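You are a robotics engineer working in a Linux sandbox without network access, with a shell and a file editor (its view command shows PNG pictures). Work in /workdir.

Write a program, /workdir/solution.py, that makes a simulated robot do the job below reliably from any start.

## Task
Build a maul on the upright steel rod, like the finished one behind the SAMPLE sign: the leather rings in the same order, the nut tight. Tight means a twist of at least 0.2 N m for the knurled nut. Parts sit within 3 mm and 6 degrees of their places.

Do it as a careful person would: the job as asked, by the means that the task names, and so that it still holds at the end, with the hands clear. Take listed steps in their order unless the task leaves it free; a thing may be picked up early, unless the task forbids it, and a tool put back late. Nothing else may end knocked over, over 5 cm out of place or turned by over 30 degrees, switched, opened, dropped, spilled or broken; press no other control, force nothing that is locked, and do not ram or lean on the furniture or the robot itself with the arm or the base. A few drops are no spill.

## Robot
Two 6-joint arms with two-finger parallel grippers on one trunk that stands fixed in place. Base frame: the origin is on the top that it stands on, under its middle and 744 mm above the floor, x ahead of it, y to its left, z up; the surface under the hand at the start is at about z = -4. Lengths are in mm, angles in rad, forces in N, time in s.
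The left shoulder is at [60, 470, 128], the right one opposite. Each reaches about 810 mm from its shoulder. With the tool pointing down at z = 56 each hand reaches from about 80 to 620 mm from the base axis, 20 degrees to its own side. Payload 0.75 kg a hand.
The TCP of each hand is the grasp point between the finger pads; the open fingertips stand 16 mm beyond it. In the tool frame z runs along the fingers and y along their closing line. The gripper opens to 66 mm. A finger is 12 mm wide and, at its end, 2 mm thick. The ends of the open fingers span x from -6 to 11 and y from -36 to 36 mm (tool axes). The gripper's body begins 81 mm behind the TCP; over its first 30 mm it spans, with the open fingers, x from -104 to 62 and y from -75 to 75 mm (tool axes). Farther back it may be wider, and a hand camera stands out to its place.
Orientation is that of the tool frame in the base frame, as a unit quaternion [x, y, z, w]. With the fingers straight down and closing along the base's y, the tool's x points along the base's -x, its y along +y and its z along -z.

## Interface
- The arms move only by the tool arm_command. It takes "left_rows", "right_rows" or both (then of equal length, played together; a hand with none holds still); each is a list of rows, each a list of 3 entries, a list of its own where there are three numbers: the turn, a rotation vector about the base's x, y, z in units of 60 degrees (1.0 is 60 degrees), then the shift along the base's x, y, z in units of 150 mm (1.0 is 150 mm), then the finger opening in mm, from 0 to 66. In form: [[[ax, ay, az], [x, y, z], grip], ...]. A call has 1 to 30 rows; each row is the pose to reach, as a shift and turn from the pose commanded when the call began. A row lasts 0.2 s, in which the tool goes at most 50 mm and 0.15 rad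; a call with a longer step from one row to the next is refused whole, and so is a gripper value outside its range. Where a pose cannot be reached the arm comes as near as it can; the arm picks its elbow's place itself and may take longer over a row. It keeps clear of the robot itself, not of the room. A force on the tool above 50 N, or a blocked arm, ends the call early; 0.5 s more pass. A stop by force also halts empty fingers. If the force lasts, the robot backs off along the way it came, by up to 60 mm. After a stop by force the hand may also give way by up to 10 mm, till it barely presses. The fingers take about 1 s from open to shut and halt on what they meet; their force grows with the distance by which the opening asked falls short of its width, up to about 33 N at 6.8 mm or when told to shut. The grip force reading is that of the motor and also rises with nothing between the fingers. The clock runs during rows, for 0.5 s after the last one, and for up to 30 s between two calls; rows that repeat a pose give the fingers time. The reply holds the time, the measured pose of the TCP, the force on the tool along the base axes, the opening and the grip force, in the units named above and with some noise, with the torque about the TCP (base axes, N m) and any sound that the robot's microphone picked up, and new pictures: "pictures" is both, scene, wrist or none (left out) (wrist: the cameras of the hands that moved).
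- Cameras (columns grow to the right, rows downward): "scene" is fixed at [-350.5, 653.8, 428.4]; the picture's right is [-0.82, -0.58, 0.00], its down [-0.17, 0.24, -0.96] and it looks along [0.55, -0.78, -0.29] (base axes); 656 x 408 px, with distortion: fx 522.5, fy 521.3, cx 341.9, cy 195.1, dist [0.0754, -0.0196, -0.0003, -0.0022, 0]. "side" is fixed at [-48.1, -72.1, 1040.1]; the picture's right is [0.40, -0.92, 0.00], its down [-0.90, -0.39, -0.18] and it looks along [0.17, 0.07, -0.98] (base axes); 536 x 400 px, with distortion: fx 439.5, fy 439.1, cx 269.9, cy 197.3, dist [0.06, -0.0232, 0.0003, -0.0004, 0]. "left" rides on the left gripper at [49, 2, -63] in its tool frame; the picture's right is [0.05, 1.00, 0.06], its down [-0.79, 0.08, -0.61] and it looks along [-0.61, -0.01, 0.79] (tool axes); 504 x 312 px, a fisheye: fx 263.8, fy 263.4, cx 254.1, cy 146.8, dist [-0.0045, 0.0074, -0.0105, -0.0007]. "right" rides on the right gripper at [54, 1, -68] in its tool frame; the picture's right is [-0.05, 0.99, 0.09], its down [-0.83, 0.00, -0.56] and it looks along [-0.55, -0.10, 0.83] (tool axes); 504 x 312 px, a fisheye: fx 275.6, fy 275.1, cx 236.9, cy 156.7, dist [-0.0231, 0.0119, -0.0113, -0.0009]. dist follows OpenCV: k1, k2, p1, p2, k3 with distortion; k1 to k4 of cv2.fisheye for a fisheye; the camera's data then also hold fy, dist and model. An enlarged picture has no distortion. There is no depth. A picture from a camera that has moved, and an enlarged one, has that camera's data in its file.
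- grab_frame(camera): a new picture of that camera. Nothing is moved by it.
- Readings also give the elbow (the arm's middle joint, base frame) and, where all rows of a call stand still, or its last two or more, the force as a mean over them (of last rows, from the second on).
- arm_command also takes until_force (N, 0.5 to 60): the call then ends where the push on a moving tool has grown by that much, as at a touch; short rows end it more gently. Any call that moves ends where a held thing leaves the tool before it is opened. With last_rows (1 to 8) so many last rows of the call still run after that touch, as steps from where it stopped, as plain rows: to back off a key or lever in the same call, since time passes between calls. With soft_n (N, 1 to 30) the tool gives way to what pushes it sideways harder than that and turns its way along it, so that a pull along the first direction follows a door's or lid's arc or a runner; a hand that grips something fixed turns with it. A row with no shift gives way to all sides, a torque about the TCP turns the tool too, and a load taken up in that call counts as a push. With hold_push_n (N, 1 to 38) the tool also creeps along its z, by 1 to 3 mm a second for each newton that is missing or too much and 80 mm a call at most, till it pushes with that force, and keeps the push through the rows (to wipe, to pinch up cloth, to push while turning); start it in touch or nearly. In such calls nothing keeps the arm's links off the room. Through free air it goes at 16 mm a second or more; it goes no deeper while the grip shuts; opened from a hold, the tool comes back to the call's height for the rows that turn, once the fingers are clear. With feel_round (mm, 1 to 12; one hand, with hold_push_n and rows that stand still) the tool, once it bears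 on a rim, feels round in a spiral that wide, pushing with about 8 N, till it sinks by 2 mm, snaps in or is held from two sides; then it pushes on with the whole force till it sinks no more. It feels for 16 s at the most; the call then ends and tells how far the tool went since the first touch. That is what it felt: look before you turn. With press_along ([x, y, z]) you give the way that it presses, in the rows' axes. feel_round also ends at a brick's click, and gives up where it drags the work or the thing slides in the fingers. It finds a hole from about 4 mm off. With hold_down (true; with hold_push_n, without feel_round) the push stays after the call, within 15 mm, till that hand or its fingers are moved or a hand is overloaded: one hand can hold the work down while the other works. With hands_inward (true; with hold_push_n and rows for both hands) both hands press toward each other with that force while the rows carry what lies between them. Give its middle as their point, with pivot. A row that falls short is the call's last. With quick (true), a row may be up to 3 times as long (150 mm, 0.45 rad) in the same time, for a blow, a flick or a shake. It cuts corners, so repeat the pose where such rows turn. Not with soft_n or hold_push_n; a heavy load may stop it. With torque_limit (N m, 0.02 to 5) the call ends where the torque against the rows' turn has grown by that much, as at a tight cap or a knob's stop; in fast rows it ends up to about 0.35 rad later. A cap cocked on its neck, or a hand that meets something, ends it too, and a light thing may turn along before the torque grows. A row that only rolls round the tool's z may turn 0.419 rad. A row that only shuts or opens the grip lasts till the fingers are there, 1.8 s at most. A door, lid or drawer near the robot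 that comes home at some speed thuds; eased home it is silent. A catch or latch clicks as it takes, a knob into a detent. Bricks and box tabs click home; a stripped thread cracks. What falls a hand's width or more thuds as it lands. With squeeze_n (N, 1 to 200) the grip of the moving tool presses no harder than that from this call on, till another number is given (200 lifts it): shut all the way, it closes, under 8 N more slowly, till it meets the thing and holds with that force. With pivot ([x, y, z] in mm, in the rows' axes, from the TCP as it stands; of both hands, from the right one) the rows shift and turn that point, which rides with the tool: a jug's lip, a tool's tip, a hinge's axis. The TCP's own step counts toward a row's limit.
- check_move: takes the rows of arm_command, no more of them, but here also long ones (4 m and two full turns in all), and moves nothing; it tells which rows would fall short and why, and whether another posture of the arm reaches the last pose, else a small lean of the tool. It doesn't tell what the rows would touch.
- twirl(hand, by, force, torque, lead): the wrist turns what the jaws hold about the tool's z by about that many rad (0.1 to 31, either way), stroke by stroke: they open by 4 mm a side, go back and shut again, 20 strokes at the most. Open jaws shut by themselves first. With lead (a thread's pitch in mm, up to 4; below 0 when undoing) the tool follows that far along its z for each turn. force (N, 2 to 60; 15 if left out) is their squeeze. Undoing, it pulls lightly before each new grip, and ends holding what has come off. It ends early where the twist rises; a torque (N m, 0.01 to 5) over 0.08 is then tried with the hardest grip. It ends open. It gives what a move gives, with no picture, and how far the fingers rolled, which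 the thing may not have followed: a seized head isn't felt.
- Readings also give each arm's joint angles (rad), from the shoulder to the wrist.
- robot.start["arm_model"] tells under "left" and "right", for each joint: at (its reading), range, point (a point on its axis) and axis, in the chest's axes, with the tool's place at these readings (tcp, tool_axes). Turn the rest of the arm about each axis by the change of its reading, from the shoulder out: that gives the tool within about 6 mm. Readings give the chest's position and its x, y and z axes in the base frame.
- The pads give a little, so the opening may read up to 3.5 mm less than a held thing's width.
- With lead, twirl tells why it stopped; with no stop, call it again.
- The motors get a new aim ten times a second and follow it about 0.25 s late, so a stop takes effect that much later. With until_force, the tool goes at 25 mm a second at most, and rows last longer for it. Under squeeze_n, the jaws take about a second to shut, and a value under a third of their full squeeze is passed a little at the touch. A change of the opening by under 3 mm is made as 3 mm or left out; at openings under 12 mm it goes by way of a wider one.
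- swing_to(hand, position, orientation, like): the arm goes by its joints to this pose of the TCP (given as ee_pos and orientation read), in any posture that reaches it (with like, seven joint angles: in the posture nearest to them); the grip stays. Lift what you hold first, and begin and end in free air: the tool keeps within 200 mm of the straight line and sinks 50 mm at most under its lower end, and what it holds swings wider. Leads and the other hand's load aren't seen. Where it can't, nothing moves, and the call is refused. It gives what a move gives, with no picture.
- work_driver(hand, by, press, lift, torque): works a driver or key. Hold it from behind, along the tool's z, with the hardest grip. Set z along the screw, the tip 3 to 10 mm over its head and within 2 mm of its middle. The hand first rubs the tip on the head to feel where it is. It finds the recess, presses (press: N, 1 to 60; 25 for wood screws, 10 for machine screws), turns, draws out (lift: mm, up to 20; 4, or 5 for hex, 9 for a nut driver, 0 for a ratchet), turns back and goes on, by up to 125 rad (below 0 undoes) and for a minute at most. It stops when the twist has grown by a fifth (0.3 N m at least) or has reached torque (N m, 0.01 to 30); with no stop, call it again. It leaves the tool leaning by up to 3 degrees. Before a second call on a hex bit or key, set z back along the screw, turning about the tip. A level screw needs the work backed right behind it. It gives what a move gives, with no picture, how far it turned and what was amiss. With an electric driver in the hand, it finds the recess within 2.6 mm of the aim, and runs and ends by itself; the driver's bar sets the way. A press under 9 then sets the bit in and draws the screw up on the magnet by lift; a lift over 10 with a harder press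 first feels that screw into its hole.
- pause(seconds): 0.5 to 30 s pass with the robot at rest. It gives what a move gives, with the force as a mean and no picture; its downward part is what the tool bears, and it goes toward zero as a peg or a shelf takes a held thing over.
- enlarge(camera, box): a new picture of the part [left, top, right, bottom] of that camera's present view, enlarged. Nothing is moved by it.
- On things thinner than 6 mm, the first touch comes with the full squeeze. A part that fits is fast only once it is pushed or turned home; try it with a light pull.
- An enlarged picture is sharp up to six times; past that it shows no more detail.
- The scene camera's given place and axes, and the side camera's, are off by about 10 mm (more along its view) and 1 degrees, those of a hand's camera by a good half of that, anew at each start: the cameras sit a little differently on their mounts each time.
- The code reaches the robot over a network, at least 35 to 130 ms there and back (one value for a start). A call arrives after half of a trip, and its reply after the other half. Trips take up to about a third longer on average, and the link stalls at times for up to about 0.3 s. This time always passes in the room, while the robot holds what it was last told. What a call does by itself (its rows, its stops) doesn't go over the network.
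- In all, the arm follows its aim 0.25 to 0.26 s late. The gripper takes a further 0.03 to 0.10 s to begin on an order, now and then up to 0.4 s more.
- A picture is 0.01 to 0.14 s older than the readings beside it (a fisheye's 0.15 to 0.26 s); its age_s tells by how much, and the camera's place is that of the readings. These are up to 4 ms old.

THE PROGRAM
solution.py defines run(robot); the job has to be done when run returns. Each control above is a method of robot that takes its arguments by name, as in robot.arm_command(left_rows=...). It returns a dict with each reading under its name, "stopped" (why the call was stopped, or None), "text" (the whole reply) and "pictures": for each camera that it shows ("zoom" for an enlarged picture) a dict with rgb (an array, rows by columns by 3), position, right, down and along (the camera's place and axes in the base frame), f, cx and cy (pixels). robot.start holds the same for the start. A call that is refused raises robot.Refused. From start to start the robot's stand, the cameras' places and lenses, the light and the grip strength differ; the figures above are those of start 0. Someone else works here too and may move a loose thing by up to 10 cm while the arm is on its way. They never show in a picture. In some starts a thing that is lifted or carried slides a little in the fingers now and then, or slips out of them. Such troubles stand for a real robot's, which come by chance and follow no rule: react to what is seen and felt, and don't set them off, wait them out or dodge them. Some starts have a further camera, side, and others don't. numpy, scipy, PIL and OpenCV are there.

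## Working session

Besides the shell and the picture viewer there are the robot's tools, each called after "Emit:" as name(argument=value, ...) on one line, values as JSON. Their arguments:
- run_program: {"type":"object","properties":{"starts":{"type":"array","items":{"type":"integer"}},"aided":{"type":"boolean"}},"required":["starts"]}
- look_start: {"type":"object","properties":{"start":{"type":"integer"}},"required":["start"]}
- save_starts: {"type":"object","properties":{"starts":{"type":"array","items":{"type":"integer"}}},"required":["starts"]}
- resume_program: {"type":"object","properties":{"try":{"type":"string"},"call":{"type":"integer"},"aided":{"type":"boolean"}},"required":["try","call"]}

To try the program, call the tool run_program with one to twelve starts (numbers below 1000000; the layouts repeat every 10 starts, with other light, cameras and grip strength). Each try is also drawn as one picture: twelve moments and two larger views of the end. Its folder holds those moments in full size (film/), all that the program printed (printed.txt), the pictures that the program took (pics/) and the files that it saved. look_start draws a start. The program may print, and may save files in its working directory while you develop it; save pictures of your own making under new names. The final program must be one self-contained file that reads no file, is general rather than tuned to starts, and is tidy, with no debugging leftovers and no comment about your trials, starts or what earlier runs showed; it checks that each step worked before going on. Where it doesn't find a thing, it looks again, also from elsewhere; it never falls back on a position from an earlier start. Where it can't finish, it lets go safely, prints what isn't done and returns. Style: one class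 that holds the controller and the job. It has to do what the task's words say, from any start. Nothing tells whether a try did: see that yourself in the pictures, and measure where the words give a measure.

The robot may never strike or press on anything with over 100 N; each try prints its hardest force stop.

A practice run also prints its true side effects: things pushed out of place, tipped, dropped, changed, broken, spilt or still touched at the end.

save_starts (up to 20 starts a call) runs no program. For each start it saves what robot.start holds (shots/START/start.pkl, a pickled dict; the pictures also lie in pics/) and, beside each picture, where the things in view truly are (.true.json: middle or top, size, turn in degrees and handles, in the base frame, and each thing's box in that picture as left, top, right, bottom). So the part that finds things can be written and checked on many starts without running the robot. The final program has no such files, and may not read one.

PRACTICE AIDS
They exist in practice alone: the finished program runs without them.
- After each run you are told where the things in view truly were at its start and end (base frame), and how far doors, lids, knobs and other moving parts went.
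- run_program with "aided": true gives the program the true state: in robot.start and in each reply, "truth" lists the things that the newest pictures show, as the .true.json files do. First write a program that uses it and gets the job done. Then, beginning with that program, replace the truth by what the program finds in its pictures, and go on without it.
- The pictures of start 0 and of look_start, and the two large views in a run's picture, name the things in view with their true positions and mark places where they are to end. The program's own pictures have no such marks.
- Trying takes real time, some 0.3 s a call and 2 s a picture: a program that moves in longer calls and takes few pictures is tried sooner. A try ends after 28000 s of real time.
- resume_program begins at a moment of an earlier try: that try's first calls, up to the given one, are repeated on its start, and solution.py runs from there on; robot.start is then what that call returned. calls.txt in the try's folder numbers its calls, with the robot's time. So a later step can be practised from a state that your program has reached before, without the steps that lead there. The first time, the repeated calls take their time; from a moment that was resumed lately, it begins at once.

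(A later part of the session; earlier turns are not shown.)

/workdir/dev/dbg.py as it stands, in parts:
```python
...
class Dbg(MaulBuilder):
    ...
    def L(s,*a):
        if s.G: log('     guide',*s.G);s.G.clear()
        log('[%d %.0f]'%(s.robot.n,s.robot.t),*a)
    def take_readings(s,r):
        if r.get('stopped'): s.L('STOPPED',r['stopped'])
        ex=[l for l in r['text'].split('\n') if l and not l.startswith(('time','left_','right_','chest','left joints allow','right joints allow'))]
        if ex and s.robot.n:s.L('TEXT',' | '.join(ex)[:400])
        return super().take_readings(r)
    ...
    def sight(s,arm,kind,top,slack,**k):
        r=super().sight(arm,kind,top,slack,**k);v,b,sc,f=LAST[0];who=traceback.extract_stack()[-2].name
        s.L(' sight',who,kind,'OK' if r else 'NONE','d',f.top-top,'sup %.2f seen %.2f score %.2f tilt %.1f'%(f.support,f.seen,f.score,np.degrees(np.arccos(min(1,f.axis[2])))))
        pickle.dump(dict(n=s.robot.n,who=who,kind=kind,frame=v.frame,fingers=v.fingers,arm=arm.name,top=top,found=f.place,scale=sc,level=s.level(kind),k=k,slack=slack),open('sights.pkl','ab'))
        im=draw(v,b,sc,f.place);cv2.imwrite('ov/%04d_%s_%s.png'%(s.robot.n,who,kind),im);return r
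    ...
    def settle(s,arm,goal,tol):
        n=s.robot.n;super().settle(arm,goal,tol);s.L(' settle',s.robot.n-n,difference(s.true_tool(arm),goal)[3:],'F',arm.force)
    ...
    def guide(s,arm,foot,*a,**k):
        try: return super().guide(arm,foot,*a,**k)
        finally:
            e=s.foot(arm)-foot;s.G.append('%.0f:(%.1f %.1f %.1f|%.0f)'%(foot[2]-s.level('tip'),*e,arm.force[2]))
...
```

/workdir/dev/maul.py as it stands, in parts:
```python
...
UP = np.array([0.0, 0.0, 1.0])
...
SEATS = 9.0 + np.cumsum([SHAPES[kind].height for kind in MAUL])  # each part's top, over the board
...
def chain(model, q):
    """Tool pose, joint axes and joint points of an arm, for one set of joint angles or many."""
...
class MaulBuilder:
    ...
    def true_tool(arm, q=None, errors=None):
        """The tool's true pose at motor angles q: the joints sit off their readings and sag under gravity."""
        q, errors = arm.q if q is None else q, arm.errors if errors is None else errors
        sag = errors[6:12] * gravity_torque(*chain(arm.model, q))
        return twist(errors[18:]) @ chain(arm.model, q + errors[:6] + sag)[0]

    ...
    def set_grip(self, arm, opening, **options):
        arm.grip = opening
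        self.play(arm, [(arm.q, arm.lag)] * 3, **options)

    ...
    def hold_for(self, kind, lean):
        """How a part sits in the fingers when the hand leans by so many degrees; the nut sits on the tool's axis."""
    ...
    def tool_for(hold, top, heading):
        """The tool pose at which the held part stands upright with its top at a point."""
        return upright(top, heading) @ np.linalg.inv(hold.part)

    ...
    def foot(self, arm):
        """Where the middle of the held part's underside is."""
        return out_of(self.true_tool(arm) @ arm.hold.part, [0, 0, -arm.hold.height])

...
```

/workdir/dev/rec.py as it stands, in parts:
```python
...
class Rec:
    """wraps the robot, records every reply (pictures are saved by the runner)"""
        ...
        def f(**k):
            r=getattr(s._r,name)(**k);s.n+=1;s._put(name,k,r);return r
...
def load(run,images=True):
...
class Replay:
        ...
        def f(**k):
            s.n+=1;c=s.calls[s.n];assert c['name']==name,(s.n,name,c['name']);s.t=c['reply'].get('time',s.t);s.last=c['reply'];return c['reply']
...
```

View /tmp/m.png

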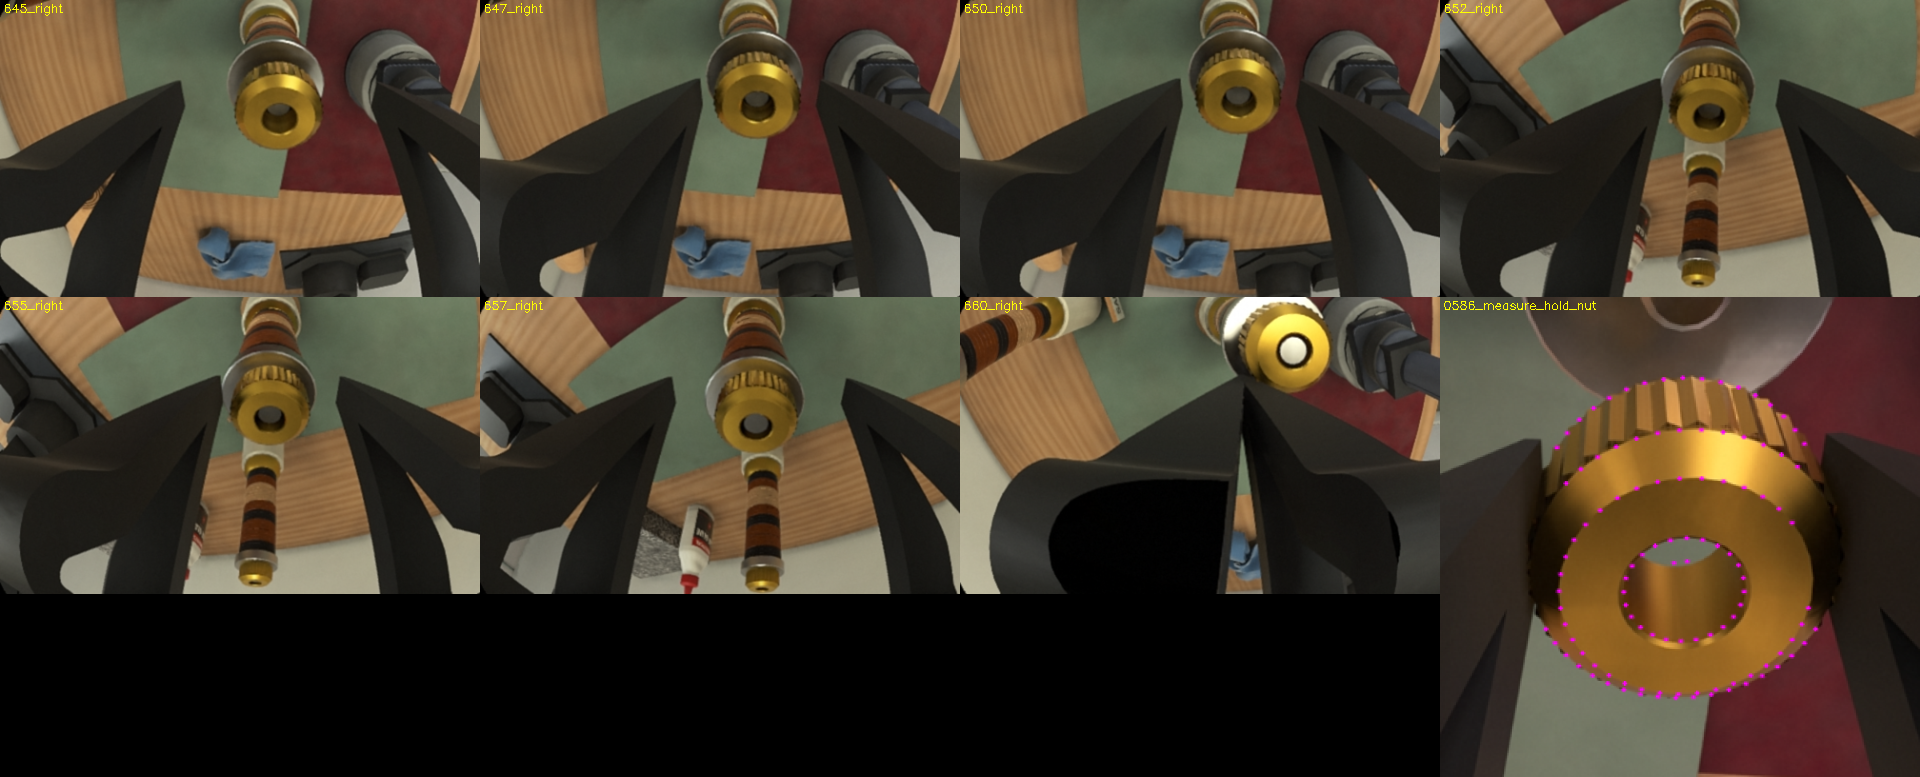

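```bash
cd /workdir && cat > solution.py <<'EOF'
import sys; sys.path.insert(0,'/workdir/dev')
from dbg import *
def run(robot):
    b,tip=pickle.load(open('/workdir/runs/012_start9/state.pkl','rb'));b.robot=Rec(robot);os.makedirs('ov',exist_ok=True)
    b.take_readings(robot.start);a=b.arms[1];h=a.hold
    def nut(): return [(t['centre'],t['foot_top_z'],t['yaw'],t['tilt']) for t in b.robot.grab_frame(camera=a.name)['truth'] if 'nut' in t['name']]
    def roll(angle,pace,sink,**k):
        n=int(abs(angle)/pace)+1;z=chain(a.model,a.q+a.lag)[0][:3,2]
        rows=[[(z*angle*s/np.radians(60)).tolist(),(z*sink*s/150).tolist(),float(a.grip)] for s in np.r_[np.arange(1,n+1)/n,1]]
        t=time.time();q=a.q[5]
        try: r=b.take_readings(b.robot.arm_command(right_rows=rows,**k))
        except robot.Refused as e:
            b.L('refused',e);return roll(angle,pace,0,**k) if sink else roll(angle/3,.14,0,**k)
        b.L('roll %.2f got %.2f'%(angle,a.q[5]-q),'foot',b.foot(a)-tip,'F',a.force,'T',r['right_ft_torque'],a.opening,r['right_grip_force'],'%.0fs'%(time.time()-t),nut());return r
    try:
        b.guide(a,tip-6*UP,.7,step=1.5)
        for i in range(12):
            ang=2.85-a.q[5];r=roll(ang,.4,ang/2/np.pi*1.5+.5,torque_limit=.15)
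            if r['stopped']:break
            b.set_grip(a,h.opening);roll(-2.8-a.q[5],.4,0)
            top=np.r_[tip[:2],(b.true_tool(a)@h.part)[2,3]];f=b.sight(a,'nut',top,6)
            T=b.true_tool(a);h.part=b.hold_for('nut',0).part;b.settle(a,b.tool_for(h,f.top+1.5*UP,np.degrees(np.arctan2(-T[1,0],-T[0,0]))),1.)
            b.set_grip(a,0,squeeze_n=15)
        b.set_grip(a,h.opening);roll(-1-a.q[5],.4,0)
        top=np.r_[tip[:2],(b.true_tool(a)@h.part)[2,3]];f=b.sight(a,'nut',top,6);b.L(f.top,b.board+b.scale*SEATS[-1])
        T=b.true_tool(a);b.settle(a,b.tool_for(h,f.top+1.5*UP,np.degrees(np.arctan2(-T[1,0],-T[0,0]))),1.)
        b.set_grip(a,0,squeeze_n=200)
        for i in range(16): roll(.08,.03,0)
        b.set_grip(a,h.opening);b.L(nut(),b.robot.last['truth'][-3:])
    except Exception: b.L(traceback.format_exc())
EOF
```

```text
(no output)
```

Emit:
resume_program(try="012_start9", call=590, aided=true)

```text
start 9: the program ran to its end; ended at 632 s after 7 calls; force stops 0; side effects: the hand isn't clear of maul ring8; picture: runs/013_start9/film.png
truly, at the start (base frame, mm): maul head middle [163.0, -272.0, 35.0], turned 85.0 degrees; brass collar middle [93.0, -241.0, 10.0], turned 23.0 degrees; black leather ring middle [221.0, 50.0, 8.0], turned -17.0 degrees; tan leather ring middle [285.0, 111.0, 8.0], turned 114.0 degrees; undyed leather ring middle [144.0, 56.0, 8.0], turned -114.0 degrees; undyed leather ring middle [127.0, -8.0, 8.0], turned 106.0 degrees; tan leather ring middle [178.0, 123.0, 8.0], turned -167.0 degrees; black leather ring middle [262.0, -18.0, 8.0], turned -145.0 degrees; tan leather ring middle [276.0, 48.0, 8.0], turned 152.0 degrees; tan leather ring middle [207.0, -1.0, 8.0], turned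 5.0 degrees; black leather ring middle [228.0, 105.0, 8.0], turned -71.0 degrees; steel pommel middle [82.0, -168.0, 7.0], turned -139.0 degrees; knurled nut middle [154.0, -204.0, 10.0], turned -36.0 degrees; finished maul middle [259.0, -164.0, 104.0], turned -104.0 degrees; glue bottle middle [353.0, -375.0, 82.0], turned 158.0 degrees; maul rod middle [134.0, -76.0, 103.0], turned -104.0 degrees
truly, at the end (base frame, mm): maul head middle [134.0, -76.0, 43.0], turned 104.0 degrees; brass collar middle [133.0, -76.0, 83.0], turned 2.0 degrees; black leather ring middle [133.0, -76.0, 146.0], turned -30.0 degrees; tan leather ring middle [133.0, -76.0, 156.0], turned 119.0 degrees; undyed leather ring middle [133.0, -76.0, 125.0], turned -115.0 degrees; undyed leather ring middle [133.0, -77.0, 115.0], turned 153.0 degrees; tan leather ring middle [133.0, -76.0, 105.0], turned 166.0 degrees; black leather ring middle [133.0, -76.0, 95.0], turned -115.0 degrees; tan leather ring middle [133.0, -77.0, 135.0], turned 87.0 degrees; tan leather ring middle [133.0, -76.0, 166.0], turned -5.0 degrees; black leather ring middle [133.0, -76.0, 176.0], turned -73.0 degrees; steel pommel middle [134.0, -76.0, 185.0], turned -115.0 degrees; knurled nut middle [133.0, -76.0, 206.0], turned -172.0 degrees; maul rod middle [133.0, -76.0, 103.0], turned -104.0 degrees; finished maul middle [259.0, -165.0, 104.0], turned -104.0 degrees; maul job board middle [197.0, -92.0, 9.0], turned -104.0 degrees
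```

```bash
cd /workdir && cat runs/013*/dbg.txt | cut -c1-730
```

```text
     guide -6:(-0.2 1.1 3.2|11)
[3 627] roll 2.77 got 2.78 foot [-0.62  0.08 -3.53] F [ 1.3 -2.3  7.5] T [0.01, -0.07, -0.01] 24.8 19.3 17s [([133.0, -76.0, 206.0], [199.0, 213.0], -172.0, 0)]
[6 632] roll -5.66 got -5.64 foot [ -0.21   1.98 -14.98] F [0.6 5.5 1.1] T [-0.07, -0.06, -0.06] 37.8 0.0 2s [([133.0, -76.0, 206.0], [199.0, 213.0], -172.0, 0)]
[7 632]  sight run nut NONE d [ 2.08  0.91 -3.68] sup 0.31 seen 1.00 score 0.28 tilt 0.0
[7 632] Traceback (most recent call last):
  File "solution.py", line 22, in run
    T=b.true_tool(a);h.part=b.hold_for('nut',0).part;b.settle(a,b.tool_for(h,f.top+1.5*UP,np.degrees(np.arctan2(-T[1,0],-T[0,0]))),1.)
                                                                             ^^^^^
AttributeError: 'NoneType' object has no attribute 'top'
```

```bash
cd /workdir && wc -l dev/*.py solution.py && sed -n 1,420p dev/maul.py
```

```text
   42 dev/an1.py
  154 dev/core.py
   57 dev/dbg.py
   11 dev/ed.py
   55 dev/fing.py
   36 dev/ident.py
   34 dev/kin.py
   25 dev/kin2.py
   29 dev/lag.py
   58 dev/lib.py
  983 dev/maul.py
   24 dev/mont.py
   66 dev/pnp.py
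   37 dev/rec.py
   10 dev/ringres.py
   29 dev/shp.py
   16 dev/truth.py
   30 solution.py
 1696 total
"""Build a maul on the upright rod, like the sample.

Every thing of the job is a body of revolution. The hand cameras find it by its outline, and the same
sightings calibrate the arms. Each part is then measured in the fingers, brought over the rod's tip as
the same camera sees it, threaded on and checked on the stack. Lengths are in mm.
"""
from types import SimpleNamespace as Record

import cv2
import numpy as np
from scipy.optimize import least_squares, linear_sum_assignment
from scipy.spatial.transform import Rotation

UP = np.array([0.0, 0.0, 1.0])
SIDE = {"left": 1, "right": -1}
JOINTS = [0, 1, 3, 4, 5, 6]
OPEN = 66.0
TIP = 16.0  # the fingertips stand this far beyond the TCP
PAD = 3.0  # and their middle this far along the tool's x
LINK_WEIGHTS = np.array([0, 7.8, 3.1, 4.0, 1.2, 6.9])  # N
FRICTION_LAG = np.array([2.2, 3.3, 6.0, 1.6, 2.6, 1.5]) / 1000  # rad by which a joint trails its command
LOAD_LAG = np.array([0, 1.3, 0, 0, 0, 0]) / 1000  # and more for each N m that it bears
SQUEEZE = 20.0  # N
# Upright cylinders (x, y, radius, top) round the trunk and the arms' feet.
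OWN_BODY = [[0, 0, 52, 95], [-20, 0, 35, 200], [60, 470, 75, 170], [60, -470, 75, 170]]
OVERVIEWS = [(-85, 12, 0), (-20, 20, 0), (-160, 15, 0), (-100, 0, 20), (-60, 0, -20), (-80, -15, 0)]  # heading, pitch, roll
TIP_VIEWS = [(55, 0, 30), (45, -50, 15), (45, 50, 15), (28, 35, 30), (28, -35, 30), (28, 0, 30)]  # above, turn, lean
SEARCH_STEPS = np.array([(60, 120), (20, -130), (170, 40), (170, -120), (80, 280), (20, -280)])
# How far an arm may be off its readings: joint offsets, sag per N m, the camera's mount, the arm's foot.
ERROR_SPREAD = np.r_[0.02, 0.02, 0.02, 0.05, 0.05, 0.05, 1e-6, 0.004, 0.005, 0.02, 0.02, 1e-6,
                     [0.003] * 3, [0.4] * 3, [0.004] * 3, [1.5] * 3]


def shape(profile, creases, hole=None):
    """A convex body of revolution: (radius, height) from foot to top, its visible creases, its bore and chamfer."""
    profile = np.array(profile, float)
    height = profile[-1, 1]
    return Record(profile=profile - [0, height], creases=creases, hole=hole, height=height,
                  radius=profile[:, 0].max())


# Proportions of the things; their common scale is measured. A thing's place is the middle of its top.
SHAPES = {
    "ring": shape([(16, 0), (16.5, 0.5), (16.5, 10.5), (16, 11)], [3], (5.45, 0.5)),
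    "pommel": shape([(18.6, 0), (19, 0.4), (19, 8.5), (18.5, 9)], [3], (5.5, 0.5)),
    "nut": shape([(13.97, 0), (13.87, 12), (11.05, 15)], [1, 2], (5.3, 0.6)),
    "collar": shape([(21, 0), (21.1, 7.5), (18.6, 12), (16.6, 15)], [3], (5.5, 0.5)),
    "head": shape([(25.5, 0), (27, 2), (24.6, 68.1), (22.6, 70)], [2, 3], (5.5, 0.3)),
    "stand": shape([(32, 0), (32, 6)], [1]),
    "tip": shape([(5.05, 0), (5.05, 10.6), (4.0, 12.4)], [1, 2]),
}
TOP_HEIGHT = {kind: body.height for kind, body in SHAPES.items()} | {"tip": 214.0}
MAUL = ["head", "collar"] + ["ring"] * 9 + ["pommel", "nut"]
SEATS = 9.0 + np.cumsum([SHAPES[kind].height for kind in MAUL])  # each part's top, over the board


# ---------------------------------------------------------------- geometry

def unit(v):
    return v / (np.linalg.norm(v, axis=-1, keepdims=True) + 1e-12)


def pose(rotation, position):
    matrix = np.zeros(np.shape(rotation)[:-2] + (4, 4))
    matrix[..., :3, :3], matrix[..., :3, 3], matrix[..., 3, 3] = rotation, position, 1
    return matrix


def twist(x):
    """The pose given by a rotation vector and a shift."""
    return pose(Rotation.from_rotvec(x[:3]).as_matrix(), x[3:])


def difference(goal, start):
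    """Rotation vector and shift, in base axes, that lead from one pose to another."""
    turn = Rotation.from_matrix(goal[:3, :3] @ start[:3, :3].T).as_rotvec()
    return np.r_[turn, goal[:3, 3] - start[:3, 3]]


def out_of(frame, points):
    return np.asarray(points) @ frame[:3, :3].T + frame[:3, 3]


def into(frame, points):
    return (np.asarray(points) - frame[:3, 3]) @ frame[:3, :3]


def downward(heading, pitch=0.0, roll=0.0):
    """Tool axes with the fingers down and the camera looking along the heading (degrees)."""
    return Rotation.from_euler("ZYX", [heading, pitch, roll], degrees=True).as_matrix() @ np.diag([-1.0, 1, -1])


def upright(top, heading):
    return pose(Rotation.from_euler("Z", heading, degrees=True).as_matrix(), top)


def shifted(frame, shift):
    return pose(frame[:3, :3], frame[:3, 3] + shift)


def raised(frame, height):
    return shifted(frame, max(0, height - frame[2, 3]) * UP)


def chain(model, q):
    """Tool pose, joint axes and joint points of an arm, for one set of joint angles or many."""
    frame, axes, points = np.eye(4), [], []
    for k, (axis, point) in enumerate(zip(model.axes, model.points)):
        turn = Rotation.from_rotvec((q[..., k, None] - model.at[k]) * axis).as_matrix()
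        frame = frame @ pose(turn, point - turn @ point)
        axes.append(frame[..., :3, :3] @ axis)
        points.append(frame[..., :3, :3] @ point + frame[..., :3, 3])
    return frame @ model.tool, np.stack(axes, -2), np.stack(points, -2)


def jacobian(tool, axes, points):
    return np.vstack([axes.T, np.cross(axes, tool[:3, 3] - points).T])


def gravity_torque(tool, axes, points):
    hand = tool[..., :3, :] @ [-10, 0, -100, 1]
    centres = np.concatenate([(points[..., :-1, :] + points[..., 1:, :]) / 2, hand[..., None, :]], -2)
    borne = np.triu(np.ones((6, 6))) * LINK_WEIGHTS
    return (axes * np.cross(borne @ centres - borne.sum(1)[:, None] * points, -UP)).sum(-1) / 1000


def friction_lag(model, q):
    return FRICTION_LAG + LOAD_LAG * np.abs(gravity_torque(*chain(model, q)))


# ---------------------------------------------------------------- cameras

def lens_project(lens, points):
    """Pixels of points given in the camera's frame."""
    if lens.get("model") == "fisheye":
        side = np.hypot(points[..., 0], points[..., 1]) + 1e-9
        angle = np.arctan2(side, points[..., 2])
        gain = angle * np.polyval([*lens["dist"][::-1], 1], angle ** 2) / side
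    else:
        gain = 1 / np.maximum(points[..., 2], 1e-3)
    return points[..., :2] * gain[..., None] * [lens["f"], lens.get("fy", lens["f"])] + [lens["cx"], lens["cy"]]


def sample(image, pixels):
    """The image's values at a 2-D array of pixel positions."""
    return cv2.remap(image, pixels.astype(np.float32), None, cv2.INTER_LINEAR, borderMode=cv2.BORDER_REPLICATE)


def inside(image, pixels, margin):
    return ((pixels >= margin) & (pixels <= np.array(image.shape[1::-1]) - 1 - margin)).all(-1)


def across(lens, points, tangents):
    """Pixels of outline points (camera frame) and the outline's normals there."""
    pixels = lens_project(lens, points)
    along = unit(lens_project(lens, points + 0.1 * tangents) - pixels)
    return pixels, along[..., ::-1] * [1, -1]


def nearest_edges(image, pixels, normals, reach):
    """For each pixel: how far along its normal the most likely edge lies, and how strong that is."""
    steps = np.arange(-reach - 1.5, reach + 1.6, 0.5)
    line = pixels[:, None] + steps[:, None] * normals[:, None]
    aside = normals[:, None, ::-1] * [1, -1]
    values = sum(sample(image, line + k * aside) for k in (-1.5, 0, 1.5)) / 3
    slope, steps = np.linalg.norm(values[:, 4:] - values[:, :-4], axis=2), steps[3:-3]
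    before, middle, after = slope[:, :-2], slope[:, 1:-1], slope[:, 2:]
    merit = ((middle >= before) & (middle > after)) * np.sqrt(middle) * np.exp(-(steps / reach) ** 2)
    best = np.arange(len(pixels)), merit.argmax(1)
    bend = np.maximum(2 * middle[best] - before[best] - after[best], 1e-6)
    fraction = np.clip((after[best] - before[best]) / (2 * bend), -1, 1)
    return steps[best[1]] + 0.5 * fraction, middle[best] * (merit[best] > 0)


def fit_edges(lens, image, model, spread, reaches, usable):
    """Fit the parameters of model(x) -> (points, tangents) to the image's edges, starting from zero.

    Returns them, and for each point in use whether an edge was found on it.
    """
    x, spread = np.zeros(len(spread)), np.asarray(spread, float)
    for reach in reaches:
        use = usable(x)
        if use.sum() < 12:
            return x, np.zeros(1, bool)
        pixels, normals = across(lens, *(part[use] for part in model(x)))
        offset, strength = nearest_edges(image, pixels, normals, reach)
        slopes = np.array([((lens_project(lens, model(x + 1e-3 * step)[0][use]) - pixels) * normals).sum(1) * 1e3
                           for step in np.diag(spread)]).T
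        trust, miss = strength ** 2 / (strength ** 2 + 8 ** 2), offset
        for width in (reach, reach / 2, reach / 4, reach / 4):
            weighted = slopes.T * trust / (1 + (miss / width) ** 2) ** 2
            change = np.linalg.solve(weighted @ slopes + np.eye(len(x)), weighted @ offset - x / spread)
            miss = offset - slopes @ change
        x = x + change * spread
    return x, (np.abs(miss) < 0.45 * reaches[-1]) & (strength > 4)


def edge_directions(image, floor):
    """For each pixel the doubled angle of its edge normal as a vector, of length 0 (flat) to 1 (sharp edge)."""
    image = cv2.GaussianBlur(image, (0, 0), 0.8)
    gx, gy = cv2.Sobel(image, -1, 1, 0) / 8, cv2.Sobel(image, -1, 0, 1) / 8
    xx, yy, xy = (gx * gx).sum(2), (gy * gy).sum(2), (gx * gy).sum(2)
    energy = xx + yy
    norm = 0.5 * energy + 0.5 * cv2.dilate(energy, np.ones((3, 3))) + floor ** 2
    return np.dstack([xx - yy, 2 * xy]) / norm[..., None]


def doubled(normals):
    return np.stack([normals[..., 0] ** 2 - normals[..., 1] ** 2, 2 * normals[..., 0] * normals[..., 1]], -1)


# ---------------------------------------------------------------- fingers

def finger_corners(opening):
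    """The outline of one finger as the hand's camera sees it: near outer edge, tip, far inner edge."""
    inner = opening / 2 - 0.3
    return np.array([[16.5, inner + 19.0, -24], [8.4, inner + 1.65, TIP], [8.4, inner, TIP], [-1.5, inner, TIP],
                     [-17.6, inner + 4.5, -29]])


def camera_mount(lens, image, nominal, opening):
    """The camera's pose in the tool frame, from the outline of the fingers, and how well that fits."""
    corners = finger_corners(opening)
    pieces = [(a + (np.arange(n)[:, None] + 0.8) / (n + 0.6) * (b - a), np.tile(unit(b - a), (n, 1)))
              for a, b, n in zip(corners, corners[1:], (24, 2, 8, 24))]
    points, tangents = (np.vstack(part) for part in zip(*pieces))
    points, tangents = np.vstack([points, points * [1, -1, 1]]), np.vstack([tangents, tangents * [-1, 1, -1]])
    shifts = np.mgrid[-16:16.1:1.0, -16:16.1:1.0, -18:18.1:2.0].reshape(3, -1).T
    local = into(nominal, points[::2])
    normals = across(lens, local, tangents[::2] @ nominal[:3, :3])[1]
    pixels, light = lens_project(lens, local - shifts[:, None]), np.log(image.mean(2) + 10)
    contrast = np.clip(sample(light, pixels - 3 * normals) - sample(light, pixels + 3 * normals), -0.4, 0.4)
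    rough = nominal @ pose(np.eye(3), shifts[contrast.mean(1).argmax()])

    def model(x):
        mount = rough @ twist(x)
        return into(mount, points), tangents @ mount[:3, :3]

    x, found = fit_edges(lens, image, model, [0.02] * 3 + [4] * 3, (6, 4, 3, 2, 2),
                         lambda x: inside(image, lens_project(lens, model(x)[0]), 4))
    return rough @ twist(x), found.mean()


def in_sight(view, points, margin=3):
    """Which points (camera frame) lie in the picture and not behind a finger."""
    free = points[..., 2] > 1
    for lens in (view.lens, view.whole):
        free &= inside(lens["rgb"], lens_project(lens, points), margin)
    flat = points[..., :2] / np.maximum(points[..., 2:], 1)
    for hull in view.fingers:
        sides, away = np.roll(hull, -1, 0) - hull, flat[..., None, :] - hull
        free &= ((sides[:, 0] * away[..., 1] - sides[:, 1] * away[..., 0]) / np.hypot(*sides.T) < -0.012).any(-1)
    return free


def finger_hulls(mount, opening):
    corners = finger_corners(opening)
    corners = np.vstack([corners, corners[0] + [6, 7, -16], corners[-1] + [-11, 3, -32], corners[-1] + [-11, 26, -32]])
    sides = [into(mount, corners * [1, side, 1]) for side in (1, -1)]
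    return [cv2.convexHull((c[:, :2] / c[:, 2:]).astype(np.float32))[:, 0].astype(float) for c in sides]


def block(x, y, z):
    """Points that fill a box."""
    return np.stack(np.meshgrid(*(np.linspace(a, b, int(abs(b - a) / 14) + 2) for a, b in (x, y, z))), -1).reshape(-1, 3)


HAND_POINTS = np.vstack([block((-20, 20), (-75, 75), (-72, -98)), block((-33, 33), (-75, 75), (-81, -98)),
                         block((44, 62), (-14, 14), (-62, -92)), block((-108, -33), (-21, 21), (-88, -130)),
                         block((-32, 32), (-32, 32), (-98, -230))])


def finger_points(opening):
    depths = np.array([0, 5, 10, 16, 24, 34, 46, 58, 72])
    return np.array([[PAD + sign * min(6 + 0.36 * depth, 31), side * (opening / 2 + 2 + min(0.44 * depth, 28)), TIP - depth]
                     for depth in depths for sign in (-1, 0, 1) for side in (1, -1)])


# ---------------------------------------------------------------- finding round things

def outline(body, eye):
    """Points and tangents of the edges that an eye sees of a shape, all in the shape's frame."""
    radii, heights = body.profile.T
    outward, upward = np.diff(heights), -np.diff(radii)
    spacing, points, tangents = body.radius / 8, [], []

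    def rim(radius, height):
        angles = np.linspace(0, 2 * np.pi, max(24, int(2 * np.pi * radius / spacing)), endpoint=False)
        radial = np.c_[np.cos(angles), np.sin(angles), 0 * angles]
        return radius * radial + height * UP, np.cross(UP, radial), radial

    for k, (radius, height) in enumerate(body.profile):
        ring, along, radial = rim(radius, height)
        facing = outward * ((radial @ eye)[:, None] - radii[:-1]) + upward * (eye[2] - heights[:-1]) > 0
        facing = np.c_[np.full(len(ring), eye[2] < heights[0]), facing, np.full(len(ring), eye[2] > 0)]
        seen = facing[:, k] | facing[:, k + 1] if k in body.creases else facing[:, k] ^ facing[:, k + 1]
        points.append(ring[seen])
        tangents.append(along[seen])
    for k in np.flatnonzero(outward > 0):
        grazing = (radii[k] - upward[k] * (eye[2] - heights[k]) / outward[k]) / (np.hypot(*eye[:2]) + 1e-9)
        for sign in (1, -1) if abs(grazing) < 1 else ():
            angle = np.arctan2(eye[1], eye[0]) + sign * np.arccos(grazing)
            low, high = np.outer(radii[k:k + 2], [np.cos(angle), np.sin(angle), 0]) + np.outer(heights[k:k + 2], UP)
            count = int(np.linalg.norm(np.cross(high - low, unit(eye - low))) / spacing + 0.5)
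            points.append(low + (np.arange(count)[:, None] + 0.5) / max(count, 1) * (high - low))
            tangents.append(np.tile(unit(high - low), (count, 1)))
    if body.hole:
        bore, chamfer = body.hole
        floor, along, radial = rim(bore, -body.height)
        through = np.hypot(*(floor + (eye - floor) * body.height / (eye[2] + body.height))[:, :2].T) < bore - 1.5
        facing = eye[2] + bore > radial @ eye
        points += [np.where(facing[:, None], bore * radial - chamfer * UP, (bore + chamfer) * radial), floor[through]]
        tangents += [along, along[through]]
    return np.vstack(points), np.vstack(tangents)


def match_outline(view, body, scale, place, slack, sizes):
    """Slide a shape's outline over the picture, about a guessed pose; gives the best top (camera frame)."""
    frame = np.linalg.inv(view.frame) @ place
    top = frame[:3, 3]
    points, tangents = outline(body, into(frame, np.zeros(3)) / scale)
    pixels, normals = across(view.lens, out_of(frame, points * scale), tangents @ frame[:3, :3].T)
    sideways = unit(np.cross(top, [[0, 1, 0], np.cross(top, [0, 1, 0])]))
    middle = lens_project(view.lens, top)
    per_mm = lens_project(view.lens, top + sideways) - middle
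    level = max(0, int(2 * np.log2(np.linalg.norm(per_mm, axis=1).min() * body.radius * scale / 20)))
    shrink = 2 ** (-level / 2)
    if level not in view.fields:
        small = cv2.resize(view.image, None, fx=shrink, fy=shrink, interpolation=cv2.INTER_AREA)
        view.fields[level] = np.pad(cv2.GaussianBlur(edge_directions(small, 1.5), (0, 0), 0.7), ((1, 1), (1, 1), (0, 0)))
    count = min(22, int(np.linalg.norm(per_mm, axis=1).max() * shrink * slack / 1.2) + 1)
    shifts = np.mgrid[-count:count + 1, -count:count + 1].reshape(2, -1).T * slack / count
    scores = []
    for size in sizes:
        at = (middle + (pixels - middle) * size + (shifts @ per_mm)[:, None] + 0.5) * shrink + 0.5
        scores.append(np.einsum("spk,pk->s", sample(view.fields[level], at), doubled(normals)) / len(pixels))
    size, shift = np.unravel_index(np.argmax(scores), np.shape(scores))
    return unit(top + shifts[shift] @ sideways) * np.linalg.norm(top) / sizes[size], scores[size][shift]


def locate(view, body, scale, top, slack, sizes=(0.96, 1, 1.04), lean=1e-4, axes=np.eye(3)):
    """Find a shape near a guessed top: its top and axis, and the share of its outline that is really there."""
    rough, score = match_outline(view, body, scale, pose(axes, top), slack, sizes)
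    frame = pose(view.frame[:3, :3].T @ axes, rough)
    size = body.radius * scale * view.lens["f"] / np.linalg.norm(rough)
    last = max(2.0, size / 40)
    for reaches in ((max(2.5, size / 12), max(2.0, size / 20)), (1.3 * last, last, last)):
        points, tangents = outline(body, into(frame, np.zeros(3)) / scale)
        start = pose(view.frame[:3, :3].T @ axes, frame[:3, 3]) if lean < 0.01 else frame

        def model(x):
            moved = start @ twist(np.r_[x[3:], 0, x[:3]])
            return out_of(moved, points * scale), tangents @ moved[:3, :3].T

        x, found = fit_edges(view.lens, view.image, model, [0.05 * np.linalg.norm(rough)] * 3 + [lean] * 2, reaches,
                             lambda x: in_sight(view, model(x)[0]))
        frame = start @ twist(np.r_[x[3:], 0, x[:3]])
    place = view.frame @ frame
    return Record(top=place[:3, 3], axis=place[:3, 2], place=place, ray=frame[:3, 3] / scale, size=size, score=score,
                  support=found.mean(), seen=len(found) / len(points))


def tone(view, points):
    """Redness, yellowness and brightness that the picture shows at a 2-D array of points."""
    colours = sample(view.image, lens_project(view.lens, into(view.frame, points)))
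    colour = np.log(np.median(colours.reshape(-1, 3), 0) + 3)
    return np.r_[-np.diff(colour), colour.mean()]


def face_tone(view, place, inner, outer):
    """The tone of a top face between two radii."""
    angles = np.linspace(0, 2 * np.pi, 24, endpoint=False)
    radii = np.linspace(inner, outer, 6)[1:-1, None, None]
    return tone(view, out_of(place, radii * np.c_[np.cos(angles), np.sin(angles), 0 * angles]))


def side_tone(view, body, scale, top):
    """The tone of an upright shape's side."""
    facing = np.arctan2(*(view.frame[:3, 3] - top)[1::-1]) + np.linspace(-1, 1, 21)
    rim = top + scale * body.radius * np.c_[np.cos(facing), np.sin(facing), 0 * facing]
    return tone(view, rim - np.linspace(0.3, 0.75, 7)[:, None, None] * scale * body.height * UP)


def unlike(wanted, tones):
    """How far the tones in which a thing was seen are from a wanted one."""
    return (((wanted - np.median(tones, 0)) * [1, 0.4, 0.35]) ** 2).sum()


def material_fits(kind, face, middle):
    """Whether the tones of a top face and of its middle go with a kind of thing."""
    red, yellow, bright = face
    if kind == "stand":
        return red + yellow > max(0.3, middle[:2].sum() + 0.25)
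    if kind == "ring":
        return red > 0.42 or yellow - red < 0.3 and (red + yellow > 0.33 or bright < 4.5)
    if kind in ("nut", "collar"):
        return yellow - red > 0.22 and red < 0.42
    return red + yellow < 0.35 and bright > 4.4


def stack_edges(view, feet, scale):
    """For each foot point, how much of a finished maul's two flanks the picture shows above it."""
    heights = np.arange(14.0, SEATS[-3], 8)
    radii = np.interp(heights, [SEATS[0] - 68, SEATS[0], SEATS[1]], [27, 24.6, 16.5])
    sideways = unit(np.cross(feet - view.frame[:3, 3], UP))[:, None]
    flanks = np.hstack([sign * radii[:, None] * sideways + heights[:, None] * UP for sign in (1, -1)])
    local = into(view.frame, feet[:, None] + scale * flanks)
    pixels, normals = across(view.lens, local, UP @ view.frame[:3, :3])
    field = cv2.GaussianBlur(edge_directions(view.image, 2.0), (0, 0), 1.2)
    return ((sample(field, pixels) * doubled(normals)).sum(-1) * in_sight(view, local)).sum(1)


def round_spots(view, level):
    """Places on a level plane where the picture shows something round, the clearest first."""
    cell = 1.25
    grid = np.dstack(np.meshgrid(np.arange(-80, 560, cell), np.arange(-500, 500, cell)))
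    ground = np.dstack([grid, np.full(grid.shape[:2], level)])
    local = into(view.frame, ground)
    coarse = local[::4, ::4]
    steep = (view.frame[2, 3] - level) > 0.55 * np.linalg.norm(coarse, axis=2)
```

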